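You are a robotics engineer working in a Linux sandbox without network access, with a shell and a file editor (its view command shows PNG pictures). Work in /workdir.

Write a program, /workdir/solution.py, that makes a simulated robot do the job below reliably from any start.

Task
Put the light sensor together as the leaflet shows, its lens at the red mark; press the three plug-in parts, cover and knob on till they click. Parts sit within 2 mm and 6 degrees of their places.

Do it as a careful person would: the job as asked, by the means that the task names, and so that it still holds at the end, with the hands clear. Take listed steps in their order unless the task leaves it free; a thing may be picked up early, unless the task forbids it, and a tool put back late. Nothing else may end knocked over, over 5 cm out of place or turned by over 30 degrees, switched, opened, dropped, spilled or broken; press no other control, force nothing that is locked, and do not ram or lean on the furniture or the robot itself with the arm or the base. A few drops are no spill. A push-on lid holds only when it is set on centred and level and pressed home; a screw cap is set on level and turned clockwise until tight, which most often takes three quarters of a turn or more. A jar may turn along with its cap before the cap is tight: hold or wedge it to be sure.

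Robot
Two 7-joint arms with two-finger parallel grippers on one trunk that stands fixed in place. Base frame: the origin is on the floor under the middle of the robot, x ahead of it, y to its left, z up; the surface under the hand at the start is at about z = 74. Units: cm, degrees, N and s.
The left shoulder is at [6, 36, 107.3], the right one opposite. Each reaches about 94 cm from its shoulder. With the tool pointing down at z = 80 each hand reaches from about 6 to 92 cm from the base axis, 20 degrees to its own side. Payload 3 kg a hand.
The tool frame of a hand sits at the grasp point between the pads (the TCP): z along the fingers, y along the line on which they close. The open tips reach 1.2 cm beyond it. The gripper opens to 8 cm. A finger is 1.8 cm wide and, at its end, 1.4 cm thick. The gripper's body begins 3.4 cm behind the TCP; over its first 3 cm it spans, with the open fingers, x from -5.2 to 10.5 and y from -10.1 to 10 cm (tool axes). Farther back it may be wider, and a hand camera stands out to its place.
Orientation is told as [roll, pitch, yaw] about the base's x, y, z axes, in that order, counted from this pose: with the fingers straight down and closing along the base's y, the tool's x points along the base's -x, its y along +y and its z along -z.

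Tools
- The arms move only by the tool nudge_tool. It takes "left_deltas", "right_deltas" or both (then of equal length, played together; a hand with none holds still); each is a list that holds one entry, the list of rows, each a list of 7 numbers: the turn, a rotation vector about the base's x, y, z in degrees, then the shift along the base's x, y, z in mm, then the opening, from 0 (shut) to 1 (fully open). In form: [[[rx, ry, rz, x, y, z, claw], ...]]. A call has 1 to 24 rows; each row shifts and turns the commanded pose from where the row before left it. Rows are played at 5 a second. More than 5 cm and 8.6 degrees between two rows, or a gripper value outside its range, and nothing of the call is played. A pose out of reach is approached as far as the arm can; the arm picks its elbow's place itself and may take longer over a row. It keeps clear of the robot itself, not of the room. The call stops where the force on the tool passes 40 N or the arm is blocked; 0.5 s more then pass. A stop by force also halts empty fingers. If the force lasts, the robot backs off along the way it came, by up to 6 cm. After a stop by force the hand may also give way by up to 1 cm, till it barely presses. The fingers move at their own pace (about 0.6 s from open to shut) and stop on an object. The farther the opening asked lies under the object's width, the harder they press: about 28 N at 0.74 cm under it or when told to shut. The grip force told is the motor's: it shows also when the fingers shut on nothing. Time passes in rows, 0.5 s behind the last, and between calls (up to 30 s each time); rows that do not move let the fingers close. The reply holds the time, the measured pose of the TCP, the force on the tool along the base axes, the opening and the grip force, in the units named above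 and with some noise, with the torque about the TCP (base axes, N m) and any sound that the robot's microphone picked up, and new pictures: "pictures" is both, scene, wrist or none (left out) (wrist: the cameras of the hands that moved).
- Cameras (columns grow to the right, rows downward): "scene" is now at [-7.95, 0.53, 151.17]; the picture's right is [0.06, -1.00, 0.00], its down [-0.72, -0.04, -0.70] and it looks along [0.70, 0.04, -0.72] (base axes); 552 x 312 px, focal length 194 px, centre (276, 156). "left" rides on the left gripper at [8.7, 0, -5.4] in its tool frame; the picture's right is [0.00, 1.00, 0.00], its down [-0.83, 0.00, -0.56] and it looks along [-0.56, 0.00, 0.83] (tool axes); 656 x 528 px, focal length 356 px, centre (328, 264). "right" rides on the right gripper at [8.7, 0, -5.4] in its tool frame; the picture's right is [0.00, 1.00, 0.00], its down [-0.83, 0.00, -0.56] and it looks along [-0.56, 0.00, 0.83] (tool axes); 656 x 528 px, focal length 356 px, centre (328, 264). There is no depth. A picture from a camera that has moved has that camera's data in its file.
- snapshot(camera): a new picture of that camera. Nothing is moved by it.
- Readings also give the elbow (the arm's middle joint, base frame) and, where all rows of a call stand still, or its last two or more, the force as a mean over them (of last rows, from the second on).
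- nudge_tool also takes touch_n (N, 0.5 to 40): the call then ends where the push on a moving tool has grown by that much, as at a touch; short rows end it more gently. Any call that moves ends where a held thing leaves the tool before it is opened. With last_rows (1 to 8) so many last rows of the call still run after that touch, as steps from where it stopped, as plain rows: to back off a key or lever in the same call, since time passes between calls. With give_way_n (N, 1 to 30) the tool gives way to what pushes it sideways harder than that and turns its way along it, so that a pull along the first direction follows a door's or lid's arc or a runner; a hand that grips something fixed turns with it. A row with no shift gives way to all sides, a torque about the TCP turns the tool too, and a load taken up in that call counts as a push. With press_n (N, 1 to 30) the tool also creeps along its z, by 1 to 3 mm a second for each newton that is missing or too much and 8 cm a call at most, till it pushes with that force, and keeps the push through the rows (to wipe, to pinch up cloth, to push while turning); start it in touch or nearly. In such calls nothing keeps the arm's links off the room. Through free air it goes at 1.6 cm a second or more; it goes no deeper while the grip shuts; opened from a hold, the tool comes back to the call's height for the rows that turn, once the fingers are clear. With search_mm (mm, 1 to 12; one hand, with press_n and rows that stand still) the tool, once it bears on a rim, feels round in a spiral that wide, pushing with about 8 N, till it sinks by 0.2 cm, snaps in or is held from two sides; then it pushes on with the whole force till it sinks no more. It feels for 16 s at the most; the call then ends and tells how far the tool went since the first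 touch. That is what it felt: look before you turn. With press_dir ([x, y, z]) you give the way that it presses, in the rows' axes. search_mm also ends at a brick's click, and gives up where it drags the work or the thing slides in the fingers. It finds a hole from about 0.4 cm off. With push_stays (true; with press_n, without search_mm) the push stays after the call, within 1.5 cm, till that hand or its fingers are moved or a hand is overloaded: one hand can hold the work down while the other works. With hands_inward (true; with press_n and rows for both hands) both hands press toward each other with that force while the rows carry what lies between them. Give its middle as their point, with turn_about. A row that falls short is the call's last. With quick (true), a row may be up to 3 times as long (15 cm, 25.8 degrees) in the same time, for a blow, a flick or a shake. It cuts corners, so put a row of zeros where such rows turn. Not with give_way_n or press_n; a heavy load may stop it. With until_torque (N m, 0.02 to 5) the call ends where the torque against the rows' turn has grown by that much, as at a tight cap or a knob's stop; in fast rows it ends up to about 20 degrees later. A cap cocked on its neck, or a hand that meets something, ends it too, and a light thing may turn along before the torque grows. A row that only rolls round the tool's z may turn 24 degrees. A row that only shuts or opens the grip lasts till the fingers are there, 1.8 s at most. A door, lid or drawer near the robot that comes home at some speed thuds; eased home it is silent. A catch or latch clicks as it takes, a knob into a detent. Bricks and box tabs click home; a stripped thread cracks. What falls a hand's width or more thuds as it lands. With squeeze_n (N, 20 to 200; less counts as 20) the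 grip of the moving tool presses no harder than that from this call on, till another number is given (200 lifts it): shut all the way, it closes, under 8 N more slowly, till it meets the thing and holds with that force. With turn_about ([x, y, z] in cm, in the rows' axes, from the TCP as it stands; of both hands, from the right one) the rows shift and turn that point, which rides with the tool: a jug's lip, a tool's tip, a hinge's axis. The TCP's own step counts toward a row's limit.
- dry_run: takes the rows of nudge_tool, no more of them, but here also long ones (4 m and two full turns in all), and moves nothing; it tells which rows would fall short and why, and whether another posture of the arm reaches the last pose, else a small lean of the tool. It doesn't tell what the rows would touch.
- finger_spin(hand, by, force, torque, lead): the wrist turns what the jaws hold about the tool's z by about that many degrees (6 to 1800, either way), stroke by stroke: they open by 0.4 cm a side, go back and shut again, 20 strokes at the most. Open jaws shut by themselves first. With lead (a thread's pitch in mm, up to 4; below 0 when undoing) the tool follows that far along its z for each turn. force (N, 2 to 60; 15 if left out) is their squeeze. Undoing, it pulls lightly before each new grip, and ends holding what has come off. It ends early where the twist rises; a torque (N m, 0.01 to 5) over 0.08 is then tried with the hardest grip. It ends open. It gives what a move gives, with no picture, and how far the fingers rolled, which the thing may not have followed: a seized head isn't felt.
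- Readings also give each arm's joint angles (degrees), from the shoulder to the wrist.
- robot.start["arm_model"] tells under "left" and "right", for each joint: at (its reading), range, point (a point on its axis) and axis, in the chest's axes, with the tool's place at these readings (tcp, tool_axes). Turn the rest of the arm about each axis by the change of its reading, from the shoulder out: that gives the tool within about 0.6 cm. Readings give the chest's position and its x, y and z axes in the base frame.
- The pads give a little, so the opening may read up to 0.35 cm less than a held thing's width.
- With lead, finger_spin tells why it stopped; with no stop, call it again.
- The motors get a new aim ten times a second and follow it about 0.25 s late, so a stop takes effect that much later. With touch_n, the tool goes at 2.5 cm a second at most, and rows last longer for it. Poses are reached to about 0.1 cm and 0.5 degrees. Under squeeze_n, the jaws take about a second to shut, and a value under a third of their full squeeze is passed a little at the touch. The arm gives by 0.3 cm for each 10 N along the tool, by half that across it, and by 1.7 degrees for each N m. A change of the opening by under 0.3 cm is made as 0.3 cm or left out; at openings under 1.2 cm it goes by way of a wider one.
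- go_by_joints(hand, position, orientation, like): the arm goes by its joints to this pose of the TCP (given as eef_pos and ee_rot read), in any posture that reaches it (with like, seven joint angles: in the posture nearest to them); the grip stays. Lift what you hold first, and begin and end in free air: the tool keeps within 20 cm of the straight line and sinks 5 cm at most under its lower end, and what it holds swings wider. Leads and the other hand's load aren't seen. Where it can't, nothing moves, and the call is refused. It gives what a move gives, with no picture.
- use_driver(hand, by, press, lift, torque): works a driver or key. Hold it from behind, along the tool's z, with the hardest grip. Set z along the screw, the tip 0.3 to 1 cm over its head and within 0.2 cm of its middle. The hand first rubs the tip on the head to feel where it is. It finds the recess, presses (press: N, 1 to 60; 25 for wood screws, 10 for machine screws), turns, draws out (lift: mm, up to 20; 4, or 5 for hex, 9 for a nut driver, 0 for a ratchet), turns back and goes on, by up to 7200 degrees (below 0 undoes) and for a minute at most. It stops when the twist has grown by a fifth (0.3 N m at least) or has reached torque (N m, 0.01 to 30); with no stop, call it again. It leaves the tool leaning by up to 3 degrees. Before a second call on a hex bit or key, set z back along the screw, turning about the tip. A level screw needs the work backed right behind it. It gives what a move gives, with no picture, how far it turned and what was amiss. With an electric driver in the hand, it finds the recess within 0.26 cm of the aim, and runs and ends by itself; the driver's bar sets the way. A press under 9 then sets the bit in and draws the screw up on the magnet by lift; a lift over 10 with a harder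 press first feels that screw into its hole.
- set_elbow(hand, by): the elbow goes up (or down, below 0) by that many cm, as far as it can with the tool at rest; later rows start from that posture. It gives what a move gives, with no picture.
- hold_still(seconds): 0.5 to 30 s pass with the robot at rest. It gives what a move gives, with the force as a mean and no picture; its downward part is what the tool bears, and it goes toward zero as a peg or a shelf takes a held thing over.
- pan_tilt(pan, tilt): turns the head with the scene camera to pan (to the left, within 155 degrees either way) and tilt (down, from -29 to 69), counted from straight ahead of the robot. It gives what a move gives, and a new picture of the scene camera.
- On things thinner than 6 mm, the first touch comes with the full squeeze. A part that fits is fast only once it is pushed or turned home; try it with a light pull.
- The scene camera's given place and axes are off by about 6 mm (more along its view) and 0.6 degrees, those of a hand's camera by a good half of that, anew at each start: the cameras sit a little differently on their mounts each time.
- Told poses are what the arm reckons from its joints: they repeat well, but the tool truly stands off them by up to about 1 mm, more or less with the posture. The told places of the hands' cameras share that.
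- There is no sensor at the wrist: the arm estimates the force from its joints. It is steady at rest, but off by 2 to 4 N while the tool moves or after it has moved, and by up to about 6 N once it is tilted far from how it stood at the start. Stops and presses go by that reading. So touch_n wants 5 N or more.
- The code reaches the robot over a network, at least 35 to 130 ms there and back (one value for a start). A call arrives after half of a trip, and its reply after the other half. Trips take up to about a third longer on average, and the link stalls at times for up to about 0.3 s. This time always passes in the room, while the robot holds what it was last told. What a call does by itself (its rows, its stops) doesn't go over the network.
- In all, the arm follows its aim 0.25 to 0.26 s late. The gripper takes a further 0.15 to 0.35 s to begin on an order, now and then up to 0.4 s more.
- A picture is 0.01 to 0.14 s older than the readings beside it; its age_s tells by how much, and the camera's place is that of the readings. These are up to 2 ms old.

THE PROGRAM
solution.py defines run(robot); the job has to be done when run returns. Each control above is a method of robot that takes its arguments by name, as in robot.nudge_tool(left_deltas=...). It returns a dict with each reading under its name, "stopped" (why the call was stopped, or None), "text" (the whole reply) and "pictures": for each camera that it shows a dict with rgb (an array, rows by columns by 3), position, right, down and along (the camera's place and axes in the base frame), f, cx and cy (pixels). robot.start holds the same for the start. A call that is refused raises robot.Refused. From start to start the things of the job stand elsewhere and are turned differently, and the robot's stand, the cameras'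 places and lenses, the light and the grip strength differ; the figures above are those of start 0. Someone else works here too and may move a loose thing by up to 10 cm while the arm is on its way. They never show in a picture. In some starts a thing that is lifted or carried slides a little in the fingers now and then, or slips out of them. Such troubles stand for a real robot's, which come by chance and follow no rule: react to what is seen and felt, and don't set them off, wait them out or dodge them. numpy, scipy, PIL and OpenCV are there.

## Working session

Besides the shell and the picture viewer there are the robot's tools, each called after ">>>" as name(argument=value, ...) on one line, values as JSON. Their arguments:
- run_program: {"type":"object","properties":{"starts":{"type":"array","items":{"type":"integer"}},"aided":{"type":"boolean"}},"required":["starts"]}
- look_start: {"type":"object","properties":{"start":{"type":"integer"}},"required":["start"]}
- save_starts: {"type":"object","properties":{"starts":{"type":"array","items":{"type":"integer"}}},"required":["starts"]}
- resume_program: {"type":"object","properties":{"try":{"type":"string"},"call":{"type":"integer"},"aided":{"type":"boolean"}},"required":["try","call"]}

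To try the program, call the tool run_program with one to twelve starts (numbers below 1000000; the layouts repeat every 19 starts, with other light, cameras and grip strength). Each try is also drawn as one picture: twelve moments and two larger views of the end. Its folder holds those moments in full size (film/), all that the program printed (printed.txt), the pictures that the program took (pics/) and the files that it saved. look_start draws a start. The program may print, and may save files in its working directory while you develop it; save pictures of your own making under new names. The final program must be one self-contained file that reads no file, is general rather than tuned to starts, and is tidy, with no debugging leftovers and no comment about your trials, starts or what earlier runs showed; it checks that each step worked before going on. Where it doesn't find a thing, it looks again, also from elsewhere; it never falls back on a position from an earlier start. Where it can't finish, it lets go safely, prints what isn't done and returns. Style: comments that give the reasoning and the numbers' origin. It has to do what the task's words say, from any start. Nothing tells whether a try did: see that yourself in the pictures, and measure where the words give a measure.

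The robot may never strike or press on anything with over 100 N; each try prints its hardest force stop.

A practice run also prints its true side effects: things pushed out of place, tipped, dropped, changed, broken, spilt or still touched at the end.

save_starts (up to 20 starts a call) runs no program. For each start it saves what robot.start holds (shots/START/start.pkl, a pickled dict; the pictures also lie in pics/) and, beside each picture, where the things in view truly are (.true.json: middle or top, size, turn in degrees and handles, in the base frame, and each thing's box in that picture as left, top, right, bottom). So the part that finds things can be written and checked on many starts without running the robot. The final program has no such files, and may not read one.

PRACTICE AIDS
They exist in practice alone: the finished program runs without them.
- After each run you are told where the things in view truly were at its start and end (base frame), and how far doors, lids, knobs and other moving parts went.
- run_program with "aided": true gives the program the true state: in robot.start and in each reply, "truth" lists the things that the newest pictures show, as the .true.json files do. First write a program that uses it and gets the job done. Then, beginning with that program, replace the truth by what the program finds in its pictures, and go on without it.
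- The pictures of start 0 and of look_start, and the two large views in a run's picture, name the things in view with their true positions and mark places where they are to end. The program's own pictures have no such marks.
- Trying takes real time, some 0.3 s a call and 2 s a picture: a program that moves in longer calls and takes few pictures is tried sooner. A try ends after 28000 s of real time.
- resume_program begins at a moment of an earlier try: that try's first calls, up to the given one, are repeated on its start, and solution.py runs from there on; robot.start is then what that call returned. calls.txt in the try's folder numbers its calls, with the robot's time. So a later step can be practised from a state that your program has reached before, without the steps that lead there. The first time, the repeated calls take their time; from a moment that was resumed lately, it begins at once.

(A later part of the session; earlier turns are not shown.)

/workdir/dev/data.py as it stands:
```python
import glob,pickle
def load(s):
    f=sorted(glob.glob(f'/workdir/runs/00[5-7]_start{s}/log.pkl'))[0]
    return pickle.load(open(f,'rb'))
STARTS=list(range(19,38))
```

```bash
cd /workdir; cat src/46_plan.py src/50_rig.py
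```

```text
# --------------------------------------------------------------------------
# Planning: which hand takes a part how, and whether the other hand has to
# take it over before it can go into its seat
# --------------------------------------------------------------------------

# Ever tighter ways for the fingers: the gap beside the part, the margin from other things, and what that costs.
SQUEEZES = ((0.5, 0.3, 0), (0.35, 0.15, 0.15), (0.22, 0.1, 0.4), (0.15, 0.05, 0.9))
MOST_TILT = 52        # degrees; beyond this the wrist comes down on the table
PALM_MARGIN = 0.75    # the palm's points lie about twice this far apart
HANDOVER_GAP = 0.35
PANELS = ("lens panel", "socket panel")


def other_hand(hand):
    return HANDS[1 - HANDS.index(hand)]


def side_of(hand):
    return Y if hand == "left" else -Y


def tilts(tools):
    return np.degrees(np.arccos(np.clip(-tools[..., 2, 2], -1, 1)))


class Route(NamedTuple):
    cost: float
    hand: str                   # takes the part from where it lies, or holds it already
    grasp: np.void
    final: np.void = None       # the grasp that seats it: the same hand's, or with a meeting the other's
    meeting: np.ndarray = None  # where the part is when it changes hands


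class Room:
    """The free room among some bodies: coarse over the whole table, fine about one spot."""

    def __init__(self, kit, bodies, spot=None):
        self.kit = kit
        self.coarse = Relief(bodies, kit.table, kit.tray[:3, 3], 50, 0.25)
        self.fine = None if spot is None else Relief(bodies, kit.table, spot, 11, 0.05)

    def palm_lift(self, tools):
        return self.coarse.lift(carried(tools, PALM_SKIN), PALM_MARGIN) + 0.3

    def finger_lift(self, tools, widths, gap, margin):
        return self.fine.lift(carried(tools, finger_points(widths, gap)), margin)

    def hand_lift(self, tools, opening, load=None):
        """For moves through the air, where the coarse map will do; `load` are points that ride with the tool."""
        points = [PALM_SKIN, finger_points([opening], 0, SWEEP_SKIN[::3])[0]] + ([] if load is None else [load])
        return self.coarse.lift(carried(tools, np.vstack(points).astype(np.float32)), 2 * PALM_MARGIN)


class Planner:
    def __init__(self, kit, arms):
        self.kit, self.arms = kit, arms

    def postures(self, hand, tools, now=None):
        """The arm's postures and their costs, infinite also where it would touch the leaflet or the table."""
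        joints, costs = self.arms[hand].postures(tools, now)
        centres, radii = self.arms[hand].balls(joints)
        gaps = LEAFLET.distance(apply(inverse(self.kit.leaflet), centres.reshape(-1, 3))).reshape(centres.shape[:2])
        clear = (np.minimum(gaps, centres[..., 2] - self.kit.table - 2) > radii).all(1)
        return joints, np.where(clear, costs, np.inf)

    def with_arm(self, hand, grasps, tools):
        """The grasps that this arm reaches, with its cost added; one solution serves for each way of the tool."""
        if len(grasps):
            _, first, which = np.unique(tools[:, :3, :3].reshape(-1, 9).round(2) + 0.0, axis=0,
                                        return_index=True, return_inverse=True)
            grasps = grasps.copy()
            grasps["cost"] += 0.3 * self.postures(hand, tools[first])[1][which.ravel()]
        return grasps[np.isfinite(grasps["cost"])]

    def picks(self, name, place, bodies):
        """The grasps by which a part can be taken from where it lies, each as deep as the things round it allow."""
        room, grasps = Room(self.kit, bodies, apply(place, SHAPES[name].middle)), all_grasps(name)
        grasps = grasps[tilts(place @ grasps["tool"]) < MOST_TILT]
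        best = grasps.copy()
        best["cost"], todo = np.inf, np.arange(len(grasps))
        for gap, margin, penalty in SQUEEZES:
            todo = todo[best["cost"][todo] > grasps["cost"][todo] + penalty]
            tried = grasps[todo]
            for _ in range(2):  # backing off along a leaning tool brings other things under it
                tools = place @ tried["tool"]
                lift = room.finger_lift(tools, tried["width"], gap, margin)
                back = np.maximum(lift + 0.02, 0) / -tools[:, 2, 2]
                tried["tool"], tried["short"] = backed(tried["tool"], back), tried["short"] + back
            tried["gap"] = gap
            tried["cost"] = np.where(lift < 0.05, grip_cost(name, tried)[0] + penalty, np.inf)
            better = tried["cost"] < best["cost"][todo]
            best[todo[better]] = tried[better]
        _, first = np.unique(best["tool"][:, :3].reshape(-1, 12).round(2) + 0.0, axis=0, return_index=True)
        best = either_way_round(cheapest(best[first], 40))
        tools = place @ best["tool"]
        best["cost"] += 0.4 * (tilts(tools) / 45) ** 2
        return best[room.palm_lift(tools) < 0]

    def finals(self, name, grasps, room):
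        """Of the grasps, those that leave room at the seat, for each way round that the part may go in."""
        seats = np.array([self.kit.seat(name) @ pose(axes=twin) for twin in TWINS[name][::max(1, len(TWINS[name]) // 12)]])
        grasps = grasps[tilts(seats[0] @ grasps["tool"]) < MOST_TILT]
        # The push that seats it should pass through the pads, or the part turns between them.
        lever = np.linalg.norm(grip_cost(name, grasps)[1][:, :2], axis=1)
        grasps["cost"] += 0.6 * (tilts(seats[0] @ grasps["tool"]) / 45) ** 2 + (0.3 if name in PANELS else 2) * lever ** 2
        # A panel may be let go well above its seat, since its slots guide it; the others only when all but in.
        early, rate = (1.7, 0.1) if name in PANELS else (0.3, 3)
        found = []
        for twin, seat in enumerate(seats):
            tried, tools = grasps.copy(), seat @ grasps["tool"]
            extra, palm = np.full(len(grasps), np.inf), room.palm_lift(tools)
            for gap, margin, penalty in SQUEEZES[1:]:
                short = np.maximum(palm, room.finger_lift(tools, grasps["width"], gap, margin))
                cost = np.where(short <= early, penalty + rate * (short + 0.15).clip(0), np.inf)
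                better = cost < extra
                extra[better], tried["gap"][better], tried["short"][better] = cost[better], gap, short[better].clip(0)
            tried["cost"], tried["twin"] = tried["cost"] + extra, twin * len(TWINS[name]) // len(seats)
            found.append(tried[np.isfinite(extra)])
        return np.concatenate(found)

    def seat_tools(self, name, finals):
        twins = np.array([pose(axes=twin) for twin in TWINS[name]])
        return self.kit.seat(name) @ twins[finals["twin"]] @ finals["tool"]

    def route(self, name, holds, bodies):
        """The cheapest way to the seat from `holds`: for each hand, the grasps that it can have the part by."""
        room, routes = Room(self.kit, bodies, self.kit.seat(name)[:3, 3]), []
        for hand, grasps in holds.items():
            finals = self.finals(name, cheapest(grasps, 12), room)
            finals = finals[np.argsort(finals["cost"])[:400]]
            finals = self.with_arm(hand, finals, self.seat_tools(name, finals))
            if len(finals):
                final = finals[finals["cost"].argmin()]
                routes.append(Route(final["cost"], hand, grasps[(grasps["tool"] == final["tool"]).all((1, 2))][0], final))
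        if not routes or min(route.cost for route in routes) > HANDOVER_COST + 0.8:
            finals = all_grasps(name)
            finals = finals[(tilts(self.kit.seat(name) @ finals["tool"]) < 35)
                            & (np.linalg.norm(grip_cost(name, finals)[1][:, :2], axis=1) < 0.15 + np.abs(
                                finals["clamp"][:, 1, 3]))]
            finals = self.finals(name, either_way_round(finals), room)
            for hand, grasps in holds.items():
                takes = self.with_arm(other_hand(hand), finals, self.seat_tools(name, finals))
                takes = takes[np.argsort(takes["cost"])]
                takes = takes[np.sort(np.unique(takes["tool"].reshape(-1, 16), axis=0, return_index=True)[1])]
                routes += self.handovers(hand, grasps, cheapest(takes, 10), room, min([r.cost for r in routes] + [9]))
        return min(routes, key=lambda route: route.cost, default=None)

    def handovers(self, hand, gives, takes, room, bound):
        """Routes cheaper than `bound` on which the other hand's fingers find room beside this hand's."""
        i, j = np.nonzero(gives["tool"][:, :3, 2] @ takes["tool"][:, :3, 2].T < 0.3)  # else the palms meet
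        costs = gives["cost"][i] + takes["cost"][j] + HANDOVER_COST
        order, routes, meetings = np.argsort(costs), [], {}
        for chunk in np.array_split(order, len(order) // 3000 + 1):
            chunk = chunk[costs[chunk] < bound - 0.2]
            for points in (SWEEP_SKIN[:8], SWEEP_SKIN):
                give, take = gives[i[chunk]], takes[j[chunk]]
                apart = fingers_apart(give, take, points)
                chunk, apart = chunk[apart > 0.09], apart[apart > 0.09]
            totals = costs[chunk] + 0.06 / (apart - 0.04)
            for total, k in sorted(zip(totals, chunk)):
                give, take = gives[i[k]], takes[j[k]]
                if total < bound - 0.1 and len(meetings) < 60:
                    if (give["way"], take["way"]) not in meetings:
                        meetings[give["way"], take["way"]] = self.meeting(hand, give, take, room)
                    cost, place = meetings[give["way"], take["way"]]
                    if total + cost < bound:
                        bound = total + cost
                        routes.append(Route(bound, hand, give, take, place))
        return routes

    def meeting(self, hand, give, take, room):
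        """Where the part changes hands, and the cost: low over the free table before the kit, each arm on its own side."""
        tools = np.array([give["tool"], take["tool"]])
        for one, two in ((0, 1), (1, 0)):
            points = np.vstack([PALM_SKIN, finger_points([(give, take)[one]["width"]], HANDOVER_GAP)[0]])
            if PALM.distance(apply(inverse(tools[two]) @ tools[one], points)).min() < 0.6:
                return np.inf, None
        across = unit(tools[0, :3, 2] - tools[1, :3, 2])
        aligned = Rotation.align_vectors([-side_of(hand)], [across])[0].as_matrix()
        spot = np.array([self.kit.tray[0, 3] - TRAY_HALF[0] - 5, 0, self.kit.table])
        places = np.array([pose(spot, turn(Z, yaw) @ turn(X, roll) @ turn(Y, pitch) @ aligned)
                           for yaw, roll in ((0, 0), (-30, 0), (30, 0), (0, -20), (0, 20)) for pitch in range(0, 360, 30)])
        lifts = np.maximum(*(room.hand_lift(places @ tool, 8) for tool in tools)) + 2
        places[:, 2, 3] += lifts
        places = places[np.argsort(lifts)[:24]]
        costs, balls = 0.02 * np.sort(lifts)[:24], []
        for arm, tool in zip((hand, other_hand(hand)), tools):
            joints, cost = self.postures(arm, places @ tool)
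            costs += 0.3 * cost
            balls.append(self.arms[arm].balls(joints))
        (ours, radii), (theirs, _) = balls
        gaps = np.linalg.norm(ours[:, :, None] - theirs[:, None], axis=-1) - radii - radii[:, None]
        costs[gaps.min((1, 2)) < 1] = np.inf
        return costs.min(), places[costs.argmin()]


HANDOVER_COST = 0.6


def fingers_apart(gives, takes, points):
    """For each pair of grasps, the least distance between the two hands' fingers."""
    if not len(gives):
        return np.zeros(0)
    theirs = carried(inverses(takes["tool"]) @ gives["tool"], finger_points(gives["width"], HANDOVER_GAP, points))
    return finger_distance(theirs, takes["width"], HANDOVER_GAP)


# --------------------------------------------------------------------------
# The robot's controls, in terms of poses as the arms tell them
# --------------------------------------------------------------------------

class Trouble(Exception):
    """A step didn't work out; the work is taken up again from a fresh look."""


FULL_OPENING = 8.0
ROW_SHIFT, ROW_TURN, MOST_ROWS = 3.0, 7.0, 24  # well under the 5 cm and 8.6 degrees that a row may have
MOST_PUSH, PUSH_STEP = 32, 0.2  # N and cm; push fits need up to 30 N, and a call stops at 40
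GIVE = 0.045  # cm for each N, the arm and the pads together


def difference(start, goal):
    """The turn (degrees) and the shift (cm) from one pose to another, in the base's axes."""
    return Rotation.from_matrix(goal[:3, :3] @ start[:3, :3].T).as_rotvec(degrees=True), goal[:3, 3] - start[:3, 3]


class Rig:
    def __init__(self, robot):
        self.robot, self.now, self.clicks = robot, robot.start, 0
        self.asked = dict.fromkeys(HANDS, FULL_OPENING)

    def tool(self, hand):
        return told_tool(self.now, hand)

    def joints(self, hand):
        return np.array(self.now[hand + "_joint angles"])

    def opening(self, hand):
        return self.now[hand + "_grip_width"]

    def call(self, control, **arguments):
        """Gives why the call was stopped, or None."""
        try:
            self.now = getattr(self.robot, control)(**arguments)
        except self.robot.Refused as refusal:
            raise Trouble(f"{control} was refused: {refusal}") from None
        self.clicks += any(sound in str(self.now.get("heard")) for sound in ("snap", "click"))
        return self.now["stopped"]

    def deltas(self, hand, rows):
        return {hand + "_deltas": [[[*map(float, row), float(self.asked[hand] / FULL_OPENING)] for row in rows]]}

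    def play(self, hand, rows, **options):
        for first in range(0, len(rows), MOST_ROWS):
            if stopped := self.call("nudge_tool", **self.deltas(hand, rows[first:first + MOST_ROWS]), **options):
                return stopped

    def in_reach(self, hand, poses):
        """Whether the arm, with its elbow where it happens to be, can follow the poses."""
        poses = poses[::-(len(poses) // MOST_ROWS + 1)][::-1]
        rows = [np.r_[spin, 10 * shift] for spin, shift in map(difference, [self.tool(hand), *poses], poses)]
        return "fall short" not in self.robot.dry_run(**self.deltas(hand, rows))["text"]

    def follow(self, hand, poses, step=ROW_SHIFT, **options):
        """Straight lines through the poses, in rows of at most `step` cm."""
        rows = []
        for start, goal in zip([self.tool(hand), *poses], poses):
            spin, shift = difference(start, goal)
            count = int(max(np.linalg.norm(shift) / step, np.linalg.norm(spin) / ROW_TURN)) + 1
            rows += [np.r_[spin, 10 * shift] / count] * count
        return self.play(hand, rows, **options)

    def move(self, hand, poses, step=ROW_SHIFT, **options):
        """As `follow`, where nothing should be in the way."""
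        if stopped := self.follow(hand, poses, step, **options):
            raise Trouble(stopped)

    def settle(self, hand, goal):
        """The joints stick, so a move ends up to 0.1 cm off; a few corrections bring that to 0.03."""
        for _ in range(6):
            spin, shift = difference(self.tool(hand), goal)
            if np.linalg.norm(shift) < 0.03 and np.linalg.norm(spin) < 0.6:
                return
            if np.linalg.norm(shift) > 0.5 or np.linalg.norm(spin) > 3:
                raise Trouble(f"the {hand} hand fell short of its aim")
            self.play(hand, [0.7 * np.r_[spin * (np.linalg.norm(spin) > 0.4), 10 * shift]])

    def probe(self, hand, shift, force, step=0.1):
        """Moves on till the push has grown by `force`, which the stop then lets off; gives the cm left to go."""
        goal = shifted(self.tool(hand), shift)
        self.follow(hand, [goal], step, touch_n=force)
        return (goal - self.tool(hand))[:3, 3] @ unit(shift)

    def push(self, hand, way):
        """Pushes down, a few N at a time, till something clicks, and lets off; `way` cm should be free before that."""
        start, clicks, bias, aim = self.tool(hand), self.clicks, self.now[hand + "_force"][2], 0
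        while self.clicks == clicks and self.now[hand + "_force"][2] - bias < MOST_PUSH and aim < way + 1.1 * MOST_PUSH * GIVE:
            aim += PUSH_STEP
            if self.play(hand, [(0, 0, 0, 0, 0, -10 * PUSH_STEP), np.zeros(6)]):
                return self.clicks > clicks  # a stop lets off by itself
        self.play(hand, [(0, 0, 0, 0, 0, 10 * (aim - (start - self.tool(hand))[2, 3]) / 3)] * 3)
        return self.clicks > clicks

    def grip(self, hand, opening):
        """The fingers begin up to 0.75 s late and take 0.6 s: four still rows and the 0.5 s behind them cover that."""
        self.asked[hand] = min(opening, FULL_OPENING)
        self.play(hand, np.zeros((4, 6)))

    def picture(self, hand):
        self.play(hand, np.zeros((2, 6)), pictures="wrist")
        return self.now
```

```bash
cd /workdir; cat src/55_kit.py src/60_hands.py
```

```text
# --------------------------------------------------------------------------
# What is known of the kit, and how pictures keep that up to date
# --------------------------------------------------------------------------

class Held(NamedTuple):
    name: str
    hand: str
    grasp: np.void  # as measured: its "tool" is where the hand truly has the part


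class Kit:
    def __init__(self, tray):
        self.tray = self.base = tray
        self.leaflet = shifted(tray, (TRAY_HALF[0] + 2, 0, -TRAY_THICKNESS))  # as near as it could stand, till it is seen
        self.places, self.seated, self.held = {}, [], None
        self.mounts = {hand: np.eye(4) for hand in HANDS}
        self.errors = {hand: np.eye(4) for hand in HANDS}  # from the told tool to the true one, as last seen
        self.whites = dict.fromkeys(HANDS)

    @property
    def table(self):
        return self.tray[2, 3] - TRAY_THICKNESS

    def seat(self, name):
        """Where a part belongs. The board has some play on its pins, so what goes onto it follows the board."""
        if "board" in self.seated and name in (*SOCKETS, "knob"):
            off = to_twist(inverse(self.seat("board")) @ self.places["board"]) * (1, 1, 0, 0, 0, 1)
            return self.base @ from_twist(off) @ pose(SEATS[name])
        return self.base @ pose(SEATS[name])

    def bodies(self, *without):
        fixed = [(SHAPES["tray"], self.tray), (SHAPES["base"], self.base), (LEAFLET, self.leaflet)]
        return fixed + [(SHAPES[name], place) for name, place in self.places.items() if name not in without]

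    def obstacles(self, *without):
        return self.bodies(*without) + [(BYSTANDERS, self.tray)]

    def calibrate(self, views):
        """Fits the kit board, the base and how both cameras sit, all at once; then finds the leaflet."""
        level = firmness(1, (0.1, 0.1, 2))
        blinds = [view.blinds([]) for view in views]
        (rough,), _ = adjust([Shape([SLAB], 0.5)], [find_tray(views)[1]], [level], views, blinds, (8, 8, 6, 4, 3, 2), mounts=True)
        shapes = [SHAPES["tray"], SHAPES["base"]]
        blinds = [view.blinds([(shape, rough) for shape in shapes]) for view in views]
        ways = [rough, rough @ pose(axes=turn(Z, 180))]
        tray = max(ways, key=lambda way: adjust(shapes[:1], [way], [level], views, blinds, (2, 1))[1][0])
        for view in views:
            view.balance([(shapes[0], tray)], None)
            self.whites[view.source] = view.white
        mark = np.array([(x, y, 0.25) for x in (-0.6, 0, 0.6) for y in (3.3, 3.7, 4.1)])
        red = EVIDENCE[STUFFS.index("red")]
        base = max(ways, key=lambda way: sum(red[view.read(view.cells, view.project(apply(way, mark)))].sum() for view in views))
        (self.tray, self.base), found = adjust(shapes, [tray, base], [level, firmness(0.2, (0.1, 0.1, 1))], views, blinds,
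                                               (2, 1.5, 1, 1, 0.7, 0.7, 0.7), mounts=True, slack=True)
        if found.min() < 0.5:
            raise Trouble("the kit board and the base aren't clearly seen")
        self.mounts.update({view.source: view.mount for view in views})
        self.leaflet = find_leaflet(views, self.tray)[1]

    def see(self, reading, hand):
        """The hand's picture, its camera placed by the kit board and the base in it."""
        view = View(reading, hand, self.mounts[hand])
        bodies = self.bodies()
        if self.held:
            bodies.append((SHAPES[self.held.name], view.tools[self.held.hand] @ inverse(self.held.grasp["tool"])))
        anchors = bodies[:2] + [(SHAPES[name], self.places[name]) for name in self.seated]
        adjust(*zip(*anchors), [None] * len(anchors), [view], [view.blinds(bodies)], (4, 3, 2, 1.5, 1, 0.7, 0.7), slack=True)
        view.balance(bodies, self.whites[hand])
        self.whites[hand], self.errors[hand] = view.white, view.tool @ inverse(view.tools[hand])
        return view

    def search(self, name, views):
        return Search(name, views, self.bodies(name), self.tray)

    def find(self, name, views):
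        """Looks for a part anywhere in the views; tells whether it was found."""
        self.places.pop(name, None)
        search, fits = self.search(name, views), []
        for spot in search.spots(Room(self, self.bodies()).coarse, 5):
            fits.append(search.around(spot)[0])
            if fits[-1].sure():
                break
        best = max(fits, key=lambda fit: fit.colour + fit.outline, default=None)
        if best and best.likely():
            self.places[name] = best.place
        return name in self.places

    def refit(self, name, views):
        """Fits a part where it was last seen, if it is still there."""
        search = self.search(name, views)
        fit = search.look_alikes(search.polish(self.places[name], 0.2).place)[0]
        if fit.likely():
            self.places[name] = self.rested(name, search, fit.place)
        return fit.likely()

    def rested(self, name, search, place):
        flat = laid_flat(name, place, self.tray)
        if flat is None:
            return place
        return search.settle(flat, firmness((0.2, 0.2, 0.01), (0.1, 0.1, 5), flat[:3, :3].T), (1, 0.7, 0.7)).place

    def miss(self, name):
        """How far a part is from its seat: cm aside, cm too high, and degrees."""
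        seat, place, middle = self.seat(name), self.places[name], SHAPES[name].middle
        off = apply(inverse(seat) @ place, middle) - middle
        angle = min(angle_between(seat @ pose(axes=twin), place) for twin in TWINS[name])
        return np.linalg.norm(off[:2]), off[2], tilts(place @ pose(axes=DOWN)) if name == "knob" else angle

    def measure_hold(self, name, grasp, view):
        """The grasp as a picture of the holding hand shows it.

        The pads centre and square the part, so it can only have sunk and turned between them.
        In its own shade little may show, so it takes clear edges to believe in that."""
        shape, tool, blinds = SHAPES[name], view.tool, view.blinds(self.bodies())
        place = tool @ inverse(squared(grasp))
        shifts = np.arange(0, 1.2, 0.04)[:, None] * (tool[:3, 1] * tool[2, 1] - Z)
        pivot, best = apply(place, grip_cost(name, np.array([grasp]))[1][0]), (-np.inf, None)
        for angle in range(-21, 22, 3):
            turned = turned_about(place, pivot, turn(tool[:3, 1], angle))
            points, ways, _ = view.edges(shape, turned, np.full_like(blinds, np.inf))
            if len(points):
                worth = (view.support(points + (shifts @ view.camera[:3, :3])[:, None], ways, blinds) * shape.spacing
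                         - SLIDE_COST * np.sqrt(np.linalg.norm(shifts, axis=1) + abs(angle) / 10))
                best = max(best, (worth.max(), shifted(turned, shifts[worth.argmax()])), key=lambda option: option[0])
        firm = firmness((0.05, 0.02, 0.05), (1, 2.5, 1), grasp["tool"][:3, :3])
        (place,), _ = adjust([shape], [place if best[1] is None else best[1]], [firm], [view], [blinds], (1.5, 1, 0.7, 0.7))
        grasp = grasp.copy()
        grasp["tool"] = inverse(place) @ tool
        return grasp


SLIDE_COST = 1.0


def squared(grasp):
    """The grasp's tool pose with the faces flat on the pads and midway between them."""
    local = inverse(grasp["clamp"]) @ grasp["tool"]
    closing = Y * np.sign(local[1, 1])
    return grasp["clamp"] @ pose(local[:3, 3] * (1, 0, 1), tool_axes(local[:3, 2] * (1, 0, 1), closing))


# --------------------------------------------------------------------------
# Moving about and looking
# --------------------------------------------------------------------------

CLEARANCE = 1.2  # cm kept between a travelling hand, or its load, and all below it
LOOK_DISTANCE = 7.0  # a hand's camera looks straight at what lies this far beyond the TCP


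class Hands:
    """Moves the hands by true poses. One hand works over the kit at a time; the other waits aside."""

    def __init__(self, rig, kit):
        self.rig, self.kit = rig, kit
        self.planner = Planner(kit, {hand: Arm(rig.robot.start, hand) for hand in HANDS})

    def tool(self, hand):
        return self.kit.errors[hand] @ self.rig.tool(hand)

    def told(self, hand, tool):
        return inverse(self.kit.errors[hand]) @ tool

    def look(self, hand):
        return self.kit.see(self.rig.picture(hand), hand)

    def line(self, hand, tool, step=ROW_SHIFT, **options):
        self.rig.move(hand, [self.told(hand, tool)], step, **options)

    def exactly(self, hand, tool, step=1.0):
        self.line(hand, tool, step)
        self.rig.settle(hand, self.told(hand, tool))

    def load(self, hand):
        held = self.kit.held
        return apply(inverse(held.grasp["tool"]), SHAPES[held.name].corners) if held and held.hand == hand else None

    def path(self, hand, goal, yaw=0):
        """Poses from here to the goal: straight up, across just above everything, straight down.

        The tool turns by `yaw` about the vertical and the short way for the rest; the path bends
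        away from the leaflet where that keeps it lower."""
        start = self.tool(hand)
        rest = difference(pose(axes=turn(Z, yaw)) @ start, goal)[0]
        shift, room, paths = goal[:3, 3] - start[:3, 3], Room(self.kit, self.kit.obstacles()), []
        for bulge in (0, 7, 14):
            count = int(max((np.linalg.norm(shift) + 2 * bulge) / ROW_SHIFT, (abs(yaw) + np.linalg.norm(rest)) / ROW_TURN)) + 3
            tools = np.array([pose(start[:3, 3] + t * shift - bulge * np.sin(np.pi * t) * X,
                                   turn(rest, t) @ turn(Z, t * yaw) @ start[:3, :3]) for t in np.linspace(0, 1, count)])
            lifts = room.hand_lift(tools, max(self.rig.opening(hand), self.rig.asked[hand]), self.load(hand)) + CLEARANCE
            lifts = np.minimum(np.maximum.accumulate(lifts), np.maximum.accumulate(lifts[::-1])[::-1]).clip(0)
            tools[:, 2, 3] += lifts
            paths.append((lifts.max() + 0.25 * bulge, [self.told(hand, tool) for tool in (*tools, goal)]))
        return min(paths, key=lambda path: path[0])[1]

    def travel(self, hand, goal):
        """Turns the way round that the arm's planned posture asks; where a joint would run out, it unwinds first."""
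        arm = self.planner.arms[hand]
        for unwound in (False, True):
            (joints,), (cost,) = self.planner.postures(hand, [goal], self.rig.joints(hand))
            if np.isinf(cost):
                break
            axes = arm.forward(np.linspace(self.rig.joints(hand), joints, 30))[0][:, :3, :3]
            yaw = Rotation.from_matrix(axes[1:] @ axes[:-1].transpose(0, 2, 1)).as_rotvec(degrees=True)[:, 2].sum()
            path = self.path(hand, goal, yaw)
            if self.rig.in_reach(hand, path):
                return self.rig.move(hand, path)
            if not unwound:
                self.unwind(hand, arm.solve(pose(self.rest_place(hand), goal[:3, :3])[None], [joints])[0][0])
        raise Trouble(f"the {hand} arm can't reach there")

    def rest_place(self, hand):
        """Out of the other hand's way, and far enough from the shoulder that its joints don't line up."""
        return np.array([63, 0, self.kit.table + 25]) + 58 * side_of(hand)

    def unwind(self, hand, joints):
        """Goes to the resting place, and there, far from everything, by the joints into a posture."""
        self.rig.move(hand, self.path(hand, pose(self.rest_place(hand), self.tool(hand)[:3, :3])))
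        goal = self.planner.arms[hand].forward(joints)[0][0]
        angles = Rotation.from_matrix(goal[:3, :3] @ DOWN).as_euler("xyz", degrees=True)
        self.rig.call("go_by_joints", hand=hand, position=goal[:3, 3].tolist(), orientation=angles.tolist(), like=joints.tolist())

    def park(self, hand):
        if np.linalg.norm(self.tool(hand)[:3, 3] - self.rest_place(hand)) > 3:
            self.unwind(hand, self.planner.arms[hand].postures([pose(self.rest_place(hand), DOWN)])[0][0])

    def take_turn(self, hand):
        self.park(other_hand(hand))

    def survey(self, see):
        """Pictures of each half of the kit from four sides. With the hands turning about the
        vertical they also show how the cameras sit."""
        views = []
        for hand in HANDS:
            self.take_turn(hand)
            self.park(hand)
            self.rig.asked[hand] = FULL_OPENING
            target = self.kit.tray[:3, 3] + 3 * X + 12 * side_of(hand)
            outward = unit((target - self.planner.arms[hand].points[0]) * (1, 1, 0))
            for yaw in np.array([70, 0, -80, -170]) * side_of(hand)[1]:
                # A far target is reached with the fingers leaning outward.
                axes = [turn(np.cross(outward, Z), lean) @ turn(Z, yaw) @ DOWN for lean in (0, 10, 20, 30)]
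                tools = np.array([pose(target - a @ apply(CAMERA, 25 * Z), a) for a in axes])
                tools[:, 2, 3] += (Room(self.kit, self.kit.obstacles()).hand_lift(tools, FULL_OPENING) + CLEARANCE).clip(0)
                costs = self.planner.postures(hand, tools)[1] + 0.3 * np.arange(4)
                if np.isfinite(costs.min()):
                    self.travel(hand, tools[costs.argmin()])
                    views.append(see(hand))
        return views

    def viewpoints(self, hand, name, count):
        """Tool poses from which the camera sees most of a part, from directions well apart."""
        shape, place = SHAPES[name], self.kit.places[name]
        middle, distance = apply(place, shape.middle), LOOK_DISTANCE + max(0, shape.radius - 3)
        tools = backed(np.array([pose(middle, turn(Z, yaw) @ turn(Y, lean) @ DOWN)
                                 for yaw in range(0, 360, 30) for lean in (-25, -10, 5, 20)]), distance)
        lifts = (Room(self.kit, self.kit.obstacles()).hand_lift(tools, FULL_OPENING) + CLEARANCE).clip(0)
        tools[:, 2, 3] += lifts
        joints, costs = self.planner.postures(hand, tools, self.rig.joints(hand))
        costs = 0.15 * costs + 0.08 * lifts + np.where(lifts > 7, np.inf, 0)
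        points, normals, areas, _ = shape.surface(shape.radius / 4)
        points, normals, eyes = apply(place, points + 0.02 * normals), normals @ place[:3, :3].T, (tools @ CAMERA)[:, :3, 3]
        shows = np.array([(unit(eye - points) * normals).sum(1).clip(0) ** 0.5 * areas for eye in eyes])
        for body, where in self.kit.bodies()[1:]:
            local = apply(inverse(where), points)
            shows *= [~body.hides(local, eye) for eye in apply(inverse(where), eyes)]
        shows, sights, fresh, chosen = shows / (shows.sum(1).max() + 1e-9), unit(eyes - middle), np.ones(len(points)), []
        for _ in range(count):
            apart = np.min([np.linalg.norm(sights - sights[k], axis=1) for k in chosen] + [np.ones(len(tools))], 0)
            worth = (shows @ fresh + 0.3) * apart - costs - np.where(apart < 0.3, np.inf, 0)
            if np.isfinite(worth.max()):
                chosen.append(worth.argmax())
                fresh = fresh * np.where(shows[chosen[-1]] > 0, 0.6, 1)
        chosen.sort(key=lambda k: joints[k, 6])
        if chosen and abs(joints[chosen[-1], 6] - self.rig.joints(hand)[6]) < abs(joints[chosen[0], 6] - self.rig.joints(hand)[6]):
            chosen.reverse()
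        return tools[chosen]

    def close_ups(self, name, count, hand=None):
        hand = hand or ("left" if self.kit.places[name][1, 3] > 0 else "right")
        self.take_turn(hand)
        self.rig.asked[hand], views = FULL_OPENING, []
        for tool in self.viewpoints(hand, name, count):
            self.travel(hand, tool)
            views.append(self.look(hand))
        if not views:
            raise Trouble(f"no view of the {name}")
        return views
```

```bash
cd /workdir; cat src/70_work.py dev/tail.py dev/mk.sh dev/lib.py dev/v.py
```

```text
# --------------------------------------------------------------------------
# The work
# --------------------------------------------------------------------------

TOUCH = 6   # N; the force reading is off by up to 4 N while the tool moves
CLICKING = (*SOCKETS, "cover", "knob")
# How far above its seat a part first meets what guides it in.
ENTRY = {"board": 0.7, **dict.fromkeys(SOCKETS, 0.6), "lens panel": 3.52, "socket panel": 3.52, "cover": 2.42, "knob": 0.85}
# Where fingertips press a part home (in its own axes), the line they close on, and their opening.
# The fuse is pressed off its middle, clear of the taller trimmer; the cover on both sides of the shaft.
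PRESSES = {"board": ((0, 0, 4.2), X, 0), "relay": ((0, 0, 2.3), X, 0), "fuse": ((0, -0.3, 1.9), X, 0), "plug": ((0, 0, 2.1), X, 0),
           "lens panel": ((0, 0, 3.46), Y, 0), "socket panel": ((0, 0, 3.46), Y, 0), "cover": ((0, 0, 2.67), Y, 3.0),
           "knob": ((0, 0, 1.3), X, 0)}


class Assembler(Hands):
    def __init__(self, rig, kit):
        super().__init__(rig, kit)
        self.clicked, self.views, self.resting = set(), [], None

    # ---- finding

    def find_all(self, views):
        """A part that hides under another is only recognised once that one is known, hence two rounds."""
        loose = [name for name in MAIN_STUFF if name not in self.kit.seated]
        for name in loose:
            if name in self.kit.places and not self.kit.search(name, views).settle(self.kit.places[name]).sure():
                del self.kit.places[name]
        for name in loose + loose:
            if name not in self.kit.places:
                self.kit.find(name, views)

    def examine(self, name):
        """Close pictures of a part, wherever it is now."""
        if name not in self.kit.places:
            self.find_all(self.survey(self.look))
        if name not in self.kit.places:
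            raise Trouble(f"the {name} isn't seen")
        self.views = self.close_ups(name, 4 if name in PANELS else 3)
        if not self.kit.refit(name, self.views):
            self.kit.find(name, self.views)
            raise Trouble(f"the {name} isn't where it was")

    def check_hold(self):
        """Measures how the part sits in the fingers now."""
        name, hand, grasp = self.kit.held
        view = self.look(hand)
        if not self.grips(hand, grasp):
            if self.rig.opening(hand) > 0.05:
                self.put_down()
            self.kit.held = None
            raise Trouble(f"the {name} isn't in the {hand} hand as it was taken")
        self.kit.held = Held(name, hand, self.kit.measure_hold(name, grasp, view))

    def grips(self, hand, grasp):
        """The pads give, so the opening may read up to 0.35 cm under the width."""
        return max(grasp["width"] - 0.45, 0.05) < self.rig.opening(hand) < grasp["width"] + 0.15

    # ---- picking up, handing over, putting down

    def pick(self, name, hand, grasp):
        self.take_turn(hand)
        self.rig.asked[hand] = grasp["width"] + 2 * grasp["gap"] + 2
        self.travel(hand, backed(self.kit.places[name] @ grasp["tool"], 3.5))
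        view = self.look(hand)
        before, search = self.kit.places[name], self.kit.search(name, [view])
        fit = search.settle(before, firmness(0.1, 3), (3, 2, 1, 0.7))
        if not fit.likely() or np.linalg.norm(apply(fit.place - before, SHAPES[name].middle)) > 0.2:
            raise Trouble(f"the {name} has moved")
        search = self.kit.search(name, self.views + [view])
        place = self.kit.places[name] = self.kit.rested(name, search, search.settle(before, firmness(0.1, 3), (1, 0.7)).place)
        self.rig.grip(hand, grasp["width"] + 2 * grasp["gap"])
        self.slide_onto(hand, name, place, grasp)
        self.close_on(hand, name, place, grasp)
        self.resting = self.kit.places.pop(name)
        lift = Room(self.kit, self.kit.obstacles()).hand_lift(self.tool(hand)[None], grasp["width"], self.load(hand))[0]
        self.line(hand, shifted(self.tool(hand), Z * np.clip(lift + CLEARANCE, 2, 5)), 0.5)
        self.check_hold()

    def slide_onto(self, hand, name, place, grasp):
        """Lines the open fingers up just short of the part and feels forward to the grasp."""
        goal = place @ grasp["tool"]
        clear = TIP + 0.3 - apply(inverse(grasp["tool"]), SHAPES[name].corners)[:, 2].min()
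        self.exactly(hand, backed(goal, min(clear, 3.5)))
        ahead = goal[:3, 2] * ((goal - self.tool(hand))[:3, 3] @ goal[:3, 2])
        left = self.rig.probe(hand, ahead, TOUCH, 0.15)
        if left > 0.2:
            self.line(hand, backed(goal, 3.5), 1)
            raise Trouble(f"the fingers met something {left:.1f} cm short of the {name}")

    def close_on(self, hand, name, place, grasp):
        grasp = grasp.copy()
        grasp["tool"] = inverse(place) @ self.tool(hand)
        self.rig.grip(hand, 0)
        if not self.grips(hand, grasp):
            self.let_go(hand, grasp)
            raise Trouble(f"the fingers didn't close on the {name} as planned")
        self.kit.held = Held(name, hand, grasp)

    def let_go(self, hand, grasp):
        """Opens no wider than there is room for, and draws the fingers back along themselves."""
        self.rig.grip(hand, max(grasp["width"], self.rig.opening(hand)) + 2 * grasp["gap"])
        self.line(hand, backed(self.tool(hand), 3.5), 0.7)

    def hand_over(self, route):
        name, giver, give = self.kit.held
        taker, take = other_hand(giver), route.final.copy()
        give["gap"] = take["gap"] = HANDOVER_GAP
        self.travel(giver, route.meeting @ give["tool"])
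        self.check_hold()
        give, place = self.kit.held.grasp, self.tool(giver) @ inverse(self.kit.held.grasp["tool"])
        if fingers_apart(np.array([give]), np.array([take]), SWEEP_SKIN)[0] < 0.04:
            raise Trouble(f"the {name} has slid")
        # The taker comes in from its own side and judges the part by pictures of its own, a few cm apart.
        stage = backed(place @ take["tool"], 6)
        self.rig.asked[taker] = take["width"] + 3
        self.travel(taker, shifted(stage, 14 * side_of(taker)))
        try:
            views = []
            for tool in (stage @ pose(3 * Y), stage @ pose(-3 * Y), stage @ pose(3.5 * Z)):
                self.line(taker, tool, 2)
                views.append(self.look(taker))
            fit = self.kit.search(name, views).settle(place, firmness(0.15, 2.5), (4, 3, 2, 1.5, 1, 0.7, 0.7))
            if not fit.likely():
                raise Trouble(f"the {taker} hand doesn't see the {name}")
            self.rig.grip(taker, take["width"] + 2 * take["gap"])
            self.slide_onto(taker, name, fit.place, take)
            self.close_on(taker, name, fit.place, take)
        except Trouble:
            self.withdraw(taker)
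            raise
        self.resting = None
        self.let_go(giver, give)
        self.withdraw(giver)
        self.check_hold()

    def withdraw(self, hand):
        """Away from the other hand, and to rest."""
        back = backed(self.tool(hand), 3)
        self.rig.move(hand, [self.told(hand, back), self.told(hand, shifted(back, 14 * side_of(hand)))])
        self.park(hand)

    def free_spot(self, name, near):
        """Flat ground with room all round, on the near side of the kit."""
        relief = Room(self.kit, self.kit.obstacles(name)).coarse
        flat = cv2.morphologyEx(relief.heights, cv2.MORPH_GRADIENT, np.ones((3, 3), np.uint8)) < 0.05
        room = cv2.distanceTransform(flat.astype(np.uint8), cv2.DIST_L2, 5) * relief.cell
        spots = np.stack([*(np.indices(room.shape) * relief.cell + relief.corner[:, None, None]), relief.heights], -1)
        x, y, z = np.moveaxis(spots - self.kit.tray[:3, 3], -1, 0)
        worth = np.minimum(room, SHAPES[name].radius + 3) - 0.03 * np.linalg.norm(spots - near, axis=-1)
        worth[(x < -18) | (x > 2) | (np.abs(y) > 20) | (z > 0.1)] = -np.inf
        return spots[np.unravel_index(worth.argmax(), worth.shape)]

    def put_down(self):
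        """Sets the held part on a free spot: as it lay before, or else with the fingers straight down."""
        name, hand, grasp = self.kit.held
        now = self.tool(hand)
        spot = self.free_spot(name, now[:3, 3])
        axes = DOWN if self.resting is None else self.resting[:3, :3] @ grasp["tool"][:3, :3]
        middle = apply(inverse(grasp["tool"]), SHAPES[name].middle)
        tools = np.array([pose(spot, turn(Z, yaw) @ axes) @ pose(-middle) for yaw in range(0, 360, 30)])
        tools[:, 2, 3] += Room(self.kit, self.kit.obstacles()).hand_lift(tools, grasp["width"], self.load(hand))
        goal = tools[self.planner.postures(hand, tools, self.rig.joints(hand))[1].argmin()]
        self.travel(hand, shifted(goal, CLEARANCE * Z))
        self.rig.probe(hand, -(CLEARANCE + 1) * Z, TOUCH, 0.15)
        self.kit.places[name], self.kit.held = self.tool(hand) @ inverse(grasp["tool"]), None
        grasp["gap"] = 0.6
        self.let_go(hand, grasp)

    # ---- seating

    def aim(self, final, height):
        """The tool's pose that has the held part so high above its seat."""
        name, _, grasp = self.kit.held
        return self.kit.seat(name) @ pose(height * Z, TWINS[name][final["twin"]]) @ grasp["tool"]

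    def height(self):
        name, hand, grasp = self.kit.held
        return (inverse(self.kit.seat(name)) @ self.tool(hand) @ inverse(grasp["tool"]))[2, 3]

    def insert(self, final):
        name, hand, _ = self.kit.held
        entry, short, clicks = ENTRY[name], final["short"], self.rig.clicks
        self.travel(hand, self.aim(final, max(entry, 3) + 1))
        self.check_hold()
        for attempt in range(3):
            self.exactly(hand, self.aim(final, entry + 0.3))
            self.check_hold()
            self.exactly(hand, self.aim(final, entry + 0.2))
            self.rig.probe(hand, -Z * (self.height() - short + 0.15), TOUCH + 2)
            if self.height() > entry - 0.2 and attempt:
                self.rig.play(hand, np.zeros((2, 6)), press_n=8, press_dir=[0, 0, -1], search_mm=3)
                self.rig.probe(hand, 0.1 * Z, TOUCH)
            if self.height() < entry - 0.2:
                break
        else:
            self.line(hand, self.aim(final, entry + 1), 0.5)
            raise Trouble(f"the {name} doesn't go in")
        if name in CLICKING and short < 0.1 and (self.rig.clicks > clicks or self.rig.push(hand, self.height())):
            self.clicked.add(name)
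        grasp = self.kit.held.grasp.copy()
        grasp["gap"] = final["gap"]
        self.kit.places[name], self.kit.held = self.kit.seat(name) @ pose(axes=TWINS[name][final["twin"]]), None
        self.let_go(hand, grasp)

    def press_home(self, name):
        spot, closing, opening = PRESSES[name]
        seat, high = self.kit.seat(name), max(self.kit.miss(name)[1], 0)
        tools = backed(np.array([seat @ pose(spot, tool_axes(-Z, s * closing)) for s in SIGNS]), TIP + high + 0.5)
        costs = np.array([self.planner.postures(hand, tools, self.rig.joints(hand))[1] for hand in HANDS])
        k, way = np.unravel_index(costs.argmin(), costs.shape)
        hand, tool = HANDS[k], tools[way]
        self.take_turn(hand)
        self.rig.asked[hand] = opening
        self.travel(hand, shifted(tool, 2 * Z))
        self.look(hand)
        self.exactly(hand, tool)
        if name not in CLICKING:
            self.rig.probe(hand, -Z * (high + 1.5), 2 * TOUCH)
        elif self.rig.push(hand, high + 0.5):
            self.clicked.add(name)
        self.line(hand, shifted(tool, 2 * Z), 1)

    # ---- deciding

    def plan(self, name, place, without=()):
        """The best route for a part that lies at `place`, and the best way just to take it up; either may be None."""
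        bodies = self.kit.obstacles(name, *without)
        grasps = self.planner.picks(name, place, bodies)
        holds = {hand: self.planner.with_arm(hand, grasps, place @ grasps["tool"]) for hand in HANDS}
        takes = [Route(found["cost"].min(), hand, found[found["cost"].argmin()]) for hand, found in holds.items() if len(found)]
        return self.planner.route(name, holds, bodies), min(takes, key=lambda take: take.cost, default=None)

    def fetch(self, name):
        """Takes the part up; where that goes badly from where it lies, moves it to a free spot first."""
        place = self.kit.places[name]
        route, take = self.plan(name, place)
        if route and (route.cost < take.cost + 3.2 or name in self.moved):
            self.pick(name, route.hand, route.grasp)
        elif take:
            self.pick(name, take.hand, take.grasp)
            self.put_down()
            self.moved.add(name)
        else:
            raise Trouble(f"the {name} can't be taken from where it lies")

    def carry_on(self):
        name, hand, grasp = self.kit.held
        grasps = np.array([grasp])
        grasps["cost"] = np.minimum(grip_cost(name, grasps)[0], 4)
        route = self.planner.route(name, {hand: grasps}, self.kit.obstacles())
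        if route is None:
            self.put_down()
        elif route.meeting is None:
            self.insert(route.final)
        else:
            self.hand_over(route)

    def step(self, name):
        """Does the next thing toward seating a part; tells whether it is seated."""
        if self.kit.held:
            self.carry_on()
            return False
        self.examine(name)
        aside, high, angle = self.kit.miss(name)
        home = aside < 0.15 and high < 0.12 and angle < 4
        if home and (name not in CLICKING or name in self.clicked or name in self.pressed):
            self.kit.seated.append(name)
        elif aside < 0.25 and high < ENTRY[name] - 0.1 and angle < 8:
            self.press_home(name)
            self.pressed.add(name)
        else:
            self.fetch(name)
        return name in self.kit.seated

    def install(self, name):
        self.moved, self.pressed = set(), set()
        for _ in range(20):
            try:
                if self.step(name):
                    return True
            except Trouble as trouble:
                print(f"{name}: {trouble}")
                with contextlib.suppress(Trouble):
                    if self.kit.held:
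                        self.check_hold()
        return False


def run(robot):
    rig = Rig(robot)
    score, tray = find_tray([View(robot.start, source) for source in robot.start["pictures"]])
    kit = Kit(tray)
    work = Assembler(rig, kit)
    views = work.survey(lambda hand: View(rig.picture(hand), hand))
    kit.calibrate(views)
    work.find_all(views)
    for name in SEATS:
        if not work.install(name):
            print("Not done:", name)
            break
    for hand in HANDS:
        work.park(hand)


# ---- development logging
import pickle, time, traceback
np.set_printoptions(precision=2, suppress=True, linewidth=200)
LOG = open('log.txt', 'w'); DBG = dict(rig=None, n=0, pics=0, kit=None, t0=time.process_time()); SHOTS = []
def say(*a):
    print(f"{DBG['n']:3d}", *a, file=LOG, flush=True)
def tw(T): return np.r_[T[:3, 3], Rotation.from_matrix(T[:3, :3]).as_rotvec(degrees=True)]
def wrap(cls, name, before=None, after=None):
    f = getattr(cls, name)
    def g(self, *a, **k):
        if before: before(self, *a, **k)
        r = f(self, *a, **k)
        if after: after(self, r, *a, **k)
        return r
    setattr(cls, name, g)
def _call(self, r, control, **k):
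    DBG['n'] += 1; DBG['rig'] = self; n = self.now; DBG['F'] = max(DBG.get('F', 0), n['left_force'][2], n['right_force'][2])
    snd = [l for l in n['text'].split('\n') if 'heard' in l or 'short' in l]
    if snd or (r and 'as much as was asked' not in r): say('  CALL', control, (r or '')[:150], str(snd)[:200])
wrap(Rig, 'call', after=_call)
wrap(Rig, 'probe', before=lambda s, h, sh, f, step=0: DBG.update(p0=s.tool(h)), after=lambda s, r, h, sh, f, step=0: say(f'  probe {h} {np.linalg.norm(sh):.2f} F{f} left {r:.2f} drift', np.cross((s.tool(h) - DBG['p0'])[:3, 3], unit(sh)), 'stop' if s.now['stopped'] else '', s.now[h + '_force']))
wrap(Rig, 'push', before=lambda s, h, w: DBG.update(p0=s.tool(h)), after=lambda s, r, h, w: say(f'  push {h} way {w:.2f} {r} moved', (s.tool(h) - DBG['p0'])[:3, 3], 'maxF', DBG.pop('F', 0), s.now[h + '_force']))
def _reach(s, r, h, p):
    DBG['n'] += 1
    if not r: say('  NOREACH', h, tw(p[-1]), s.joints(h))
wrap(Rig, 'in_reach', after=_reach)
wrap(Rig, 'grip', after=lambda s, r, h, o: say(f'  grip {h} {o:.2f} -> {s.opening(h)} {s.now[h + "_grip_force"]}N') if o == 0 else None)
def _see(self, v, reading, hand):
    DBG['pics'] += 1; v.number = DBG['n']
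    SHOTS.append(dict(n=DBG['n'], hand=hand, jpg=cv2.imencode('.jpg', reading['pictures'][hand]['rgb'][..., ::-1], [1, 95])[1], pic={k: x for k, x in reading['pictures'][hand].items() if k != 'rgb'},
                      reading={k: x for k, x in reading.items() if k not in ('pictures', 'text')}, mount=v.mount, slack=v.slack, white=v.white, places=dict(self.places), seated=list(self.seated),
                      held=self.held and (self.held.name, self.held.hand, self.held.grasp.copy()), tray=self.tray, base=self.base, leaflet=self.leaflet))
wrap(Kit, 'see', after=_see)
def _settle(self, r, *a, **k): DBG['fit'] = r
wrap(Search, 'settle', after=_settle)
def _alikes(self, r, *a): DBG['alikes'] = ' '.join(f'{f.colour:.2f}/{f.outline:.2f}/{f.merit() / r[0].merit():.2f}' for f in r[:2])
wrap(Search, 'look_alikes', after=_alikes)
def fs(): f = DBG['fit']; return f'fit {f.gain:.1f}/{f.colour:.2f}/{f.outline:.2f}'
def where(kit, name): return f"{apply(kit.places[name], SHAPES[name].middle)} t{tilts(kit.places[name] @ pose(axes=DOWN)):.0f}" if name in kit.places else None
wrap(Kit, 'find', after=lambda s, r, name, views: say('find', name, where(s, name), DBG.pop('alikes', '')))
wrap(Kit, 'refit', after=lambda s, r, name, views: say('refit', name, r, where(s, name), DBG.pop('alikes', ''), np.array(s.miss(name)) if s.miss(name)[0] < 1 else ''))
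def _hold(self, r, name, grasp, views, *a):
    say('  hold', name, fs(), None if r is None else tw(inverse(squared(grasp)) @ r['tool']), None if r is None else f"c{grip_cost(name, np.array([r]))[0][0]:.2f}")
    if r is not None and SHOTS: SHOTS[-1]['held'] = (name, views[-1].source, r.copy())
wrap(Kit, 'measure_hold', after=_hold)
wrap(Kit, 'calibrate', after=lambda s, r, v: (say('cal', tw(s.tray), tw(inverse(s.tray) @ s.base), tw(s.leaflet)), DBG.update(kit=s)))
def gd(name, g): return f"{'xyz'[np.abs(g['clamp'][:3, 1]).argmax()]}{g['width']:.1f} c{grip_cost(name, np.array([g]))[0][0]:.2f} g{g['gap']:.2f} s{g['short']:.2f}"
wrap(Planner, 'route', after=lambda s, r, name, *a, **k: say('route', name, r and (f"{r.cost:.2f} {r.hand} {gd(name, r.grasp)} > {gd(name, r.final)} t{tilts(r.final['tool']):.0f}" + ('' if r.meeting is None else ' H'))))
for _m in ('pick', 'hand_over', 'insert', 'put_down', 'press_home', 'survey', 'install'):
    wrap(Assembler, _m, before=lambda s, *a, _m=_m, **k: say(_m.upper(), *[x for x in a if isinstance(x, str)]))
_print = print
def print(*a, **k):
    if 'file' not in k: say('!!', *a)
    _print(*[str(x)[:110] for x in a] if 'file' not in k else a, **k)
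_run = run
def run(robot):
    try:
        _run(robot)
    except Exception:
        say(traceback.format_exc()); raise
    finally:
        say('END pics', DBG['pics'], 'cpu', round(time.process_time() - DBG['t0']))
        pickle.dump(SHOTS, open('shots.pkl', 'wb'))
#!/bin/bash
cat /workdir/src/*.py "$@" > /workdir/solution.py
import sys,glob,time,pickle,os; sys.path.insert(0,'/workdir/dev')
for f in sorted(glob.glob('/workdir/src/*.py')): exec(compile(open(f).read(),f,'exec'))
from data import *
from sheet import sheet
np.set_printoptions(precision=3,suppress=True,linewidth=200)
def mkview(p):
    v=View({**p['reading'],'pictures':{p['cam']:p}},p['cam']); v.tag=p['tag']; v.raw=p['rgb']; v.reading=p['reading']
    return v
def truth(log):
    t={}
    for p in log:
        for x in p['reading'].get('truth',[]): t[x['name']]=x
    return t
def overlay(v,bodies,centre=None,w=656,h=528,k=1,blinds=None,gamma=.7,rad=1.):
    u=v.centre if centre is None else v.project(np.array([centre]))[0]; M=np.array([[-k,0,k*u[0]+w/2],[0,-k,k*u[1]+h/2]])
    im=cv2.warpAffine(v.raw,M,(w,h),flags=cv2.INTER_CUBIC)[...,::-1]; im=(255*(im/255.)**gamma).astype('u1')
    if blinds is None: blinds=np.full(v.size[::-1],1e4)
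    for sh,T in bodies:
        P,_,o=v.edges(sh,T,blinds)
        for p,s in zip(v.pixels(P)@M[:,:2].T+M[:,2],o): cv2.circle(im,tuple((p*8).astype(int)),int(8*rad),(255,0,255) if s else (0,255,255),-1,cv2.LINE_AA,3)
    return im
def scene(s):
    log=load(s); vs=[mkview(p) for p in log[3:]]; c=pickle.load(open('/workdir/dev/cal.pkl','rb'))[s]
    for v,(m,k) in zip(vs,c['cams']): v.mount,v.slack=m,k
    return log,vs,c['T'],c['B']
TN={'cover':'sensor cover','board':'circuit board','lens panel':'lens panel','relay':'relay','plug':'terminal plug','fuse':'blade fuse','socket panel':'socket panel','knob':'trimmer knob'}
def vs_truth(name,P,t):
    m=apply(P,SHAPES[name].middle); tilt=np.degrees(np.arccos(np.clip(P[2,2],-1,1)))
    return m-t['centre'],tilt-t.get('tilt',0)
PAL=np.array([dict(tray=(170,200,215),table=(255,200,120),grey=(150,150,150),metal=(190,170,190),white=(255,255,255),dark=(0,0,0),slate=(70,70,70),hole=(60,0,60),red=(0,0,255),orange=(0,130,255),yellow=(0,220,220),green=(0,220,0),board=(0,100,0),blue=(200,0,0))[k] for k in STUFFS[:-1]],'u1')
def classmap(v):
    E=EVIDENCE.copy(); E[STUFFS.index('hole')]=-2; return PAL[E.argmax(0)][v.cells][...,::-1]
def shots(run):
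    d=glob.glob(f'/workdir/runs/{run}*')[0]
    return {s['n']:s for s in pickle.load(open(d+'/shots.pkl','rb'))}
def shot_view(s):
    rgb=cv2.imdecode(s['jpg'],1)[...,::-1].copy(); v=View({**s['reading'],'pictures':{s['hand']:{**s['pic'],'rgb':rgb}}},s['hand'],s['mount']); v.slack=s['slack']; v.raw=rgb
    v.white=s['white']; v.cells=colour_cells(v.image,v.white); return v
def shot_kit(s):
    k=Kit(s['tray']); k.base,k.leaflet,k.places,k.seated=s['base'],s['leaflet'],dict(s['places']),list(s['seated']); return k
def shot_bodies(s,v):
    b=shot_kit(s).bodies()
    if s['held']:
        n,h,g=s['held']; b.append((SHAPES[n],(v.tool if h==v.source else v.tools[h])@inverse(g['tool'])))
    return b
# v.py RUN n n n ... : overlays of logged pictures (zoomed on the TCP with z)
from lib import *
S=shots(sys.argv[1]); ims=[]; k=1; raw=False
for a in sys.argv[2:]:
    if a[0]=='z': k=float(a[1:]); continue
    if a=='r': raw=not raw; continue
    s=S[int(a)]; v=shot_view(s); b=shot_bodies(s,v)
    c=None if k==1 else apply(v.tool,(0,0,1.5))
    im=overlay(v,[] if raw else b,c,k=k,blinds=v.blinds(b),rad=.7 if k==1 else 1,gamma=.8)
    cv2.putText(im,a,(5,20),0,.7,(0,0,255),2); ims.append(im)
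while len(ims)%3 and len(ims)>3: ims.append(ims[0]*0)
cv2.imwrite('/workdir/dev/o.png',np.vstack([np.hstack(ims[i:i+3]) for i in range(0,len(ims),3)]))
```

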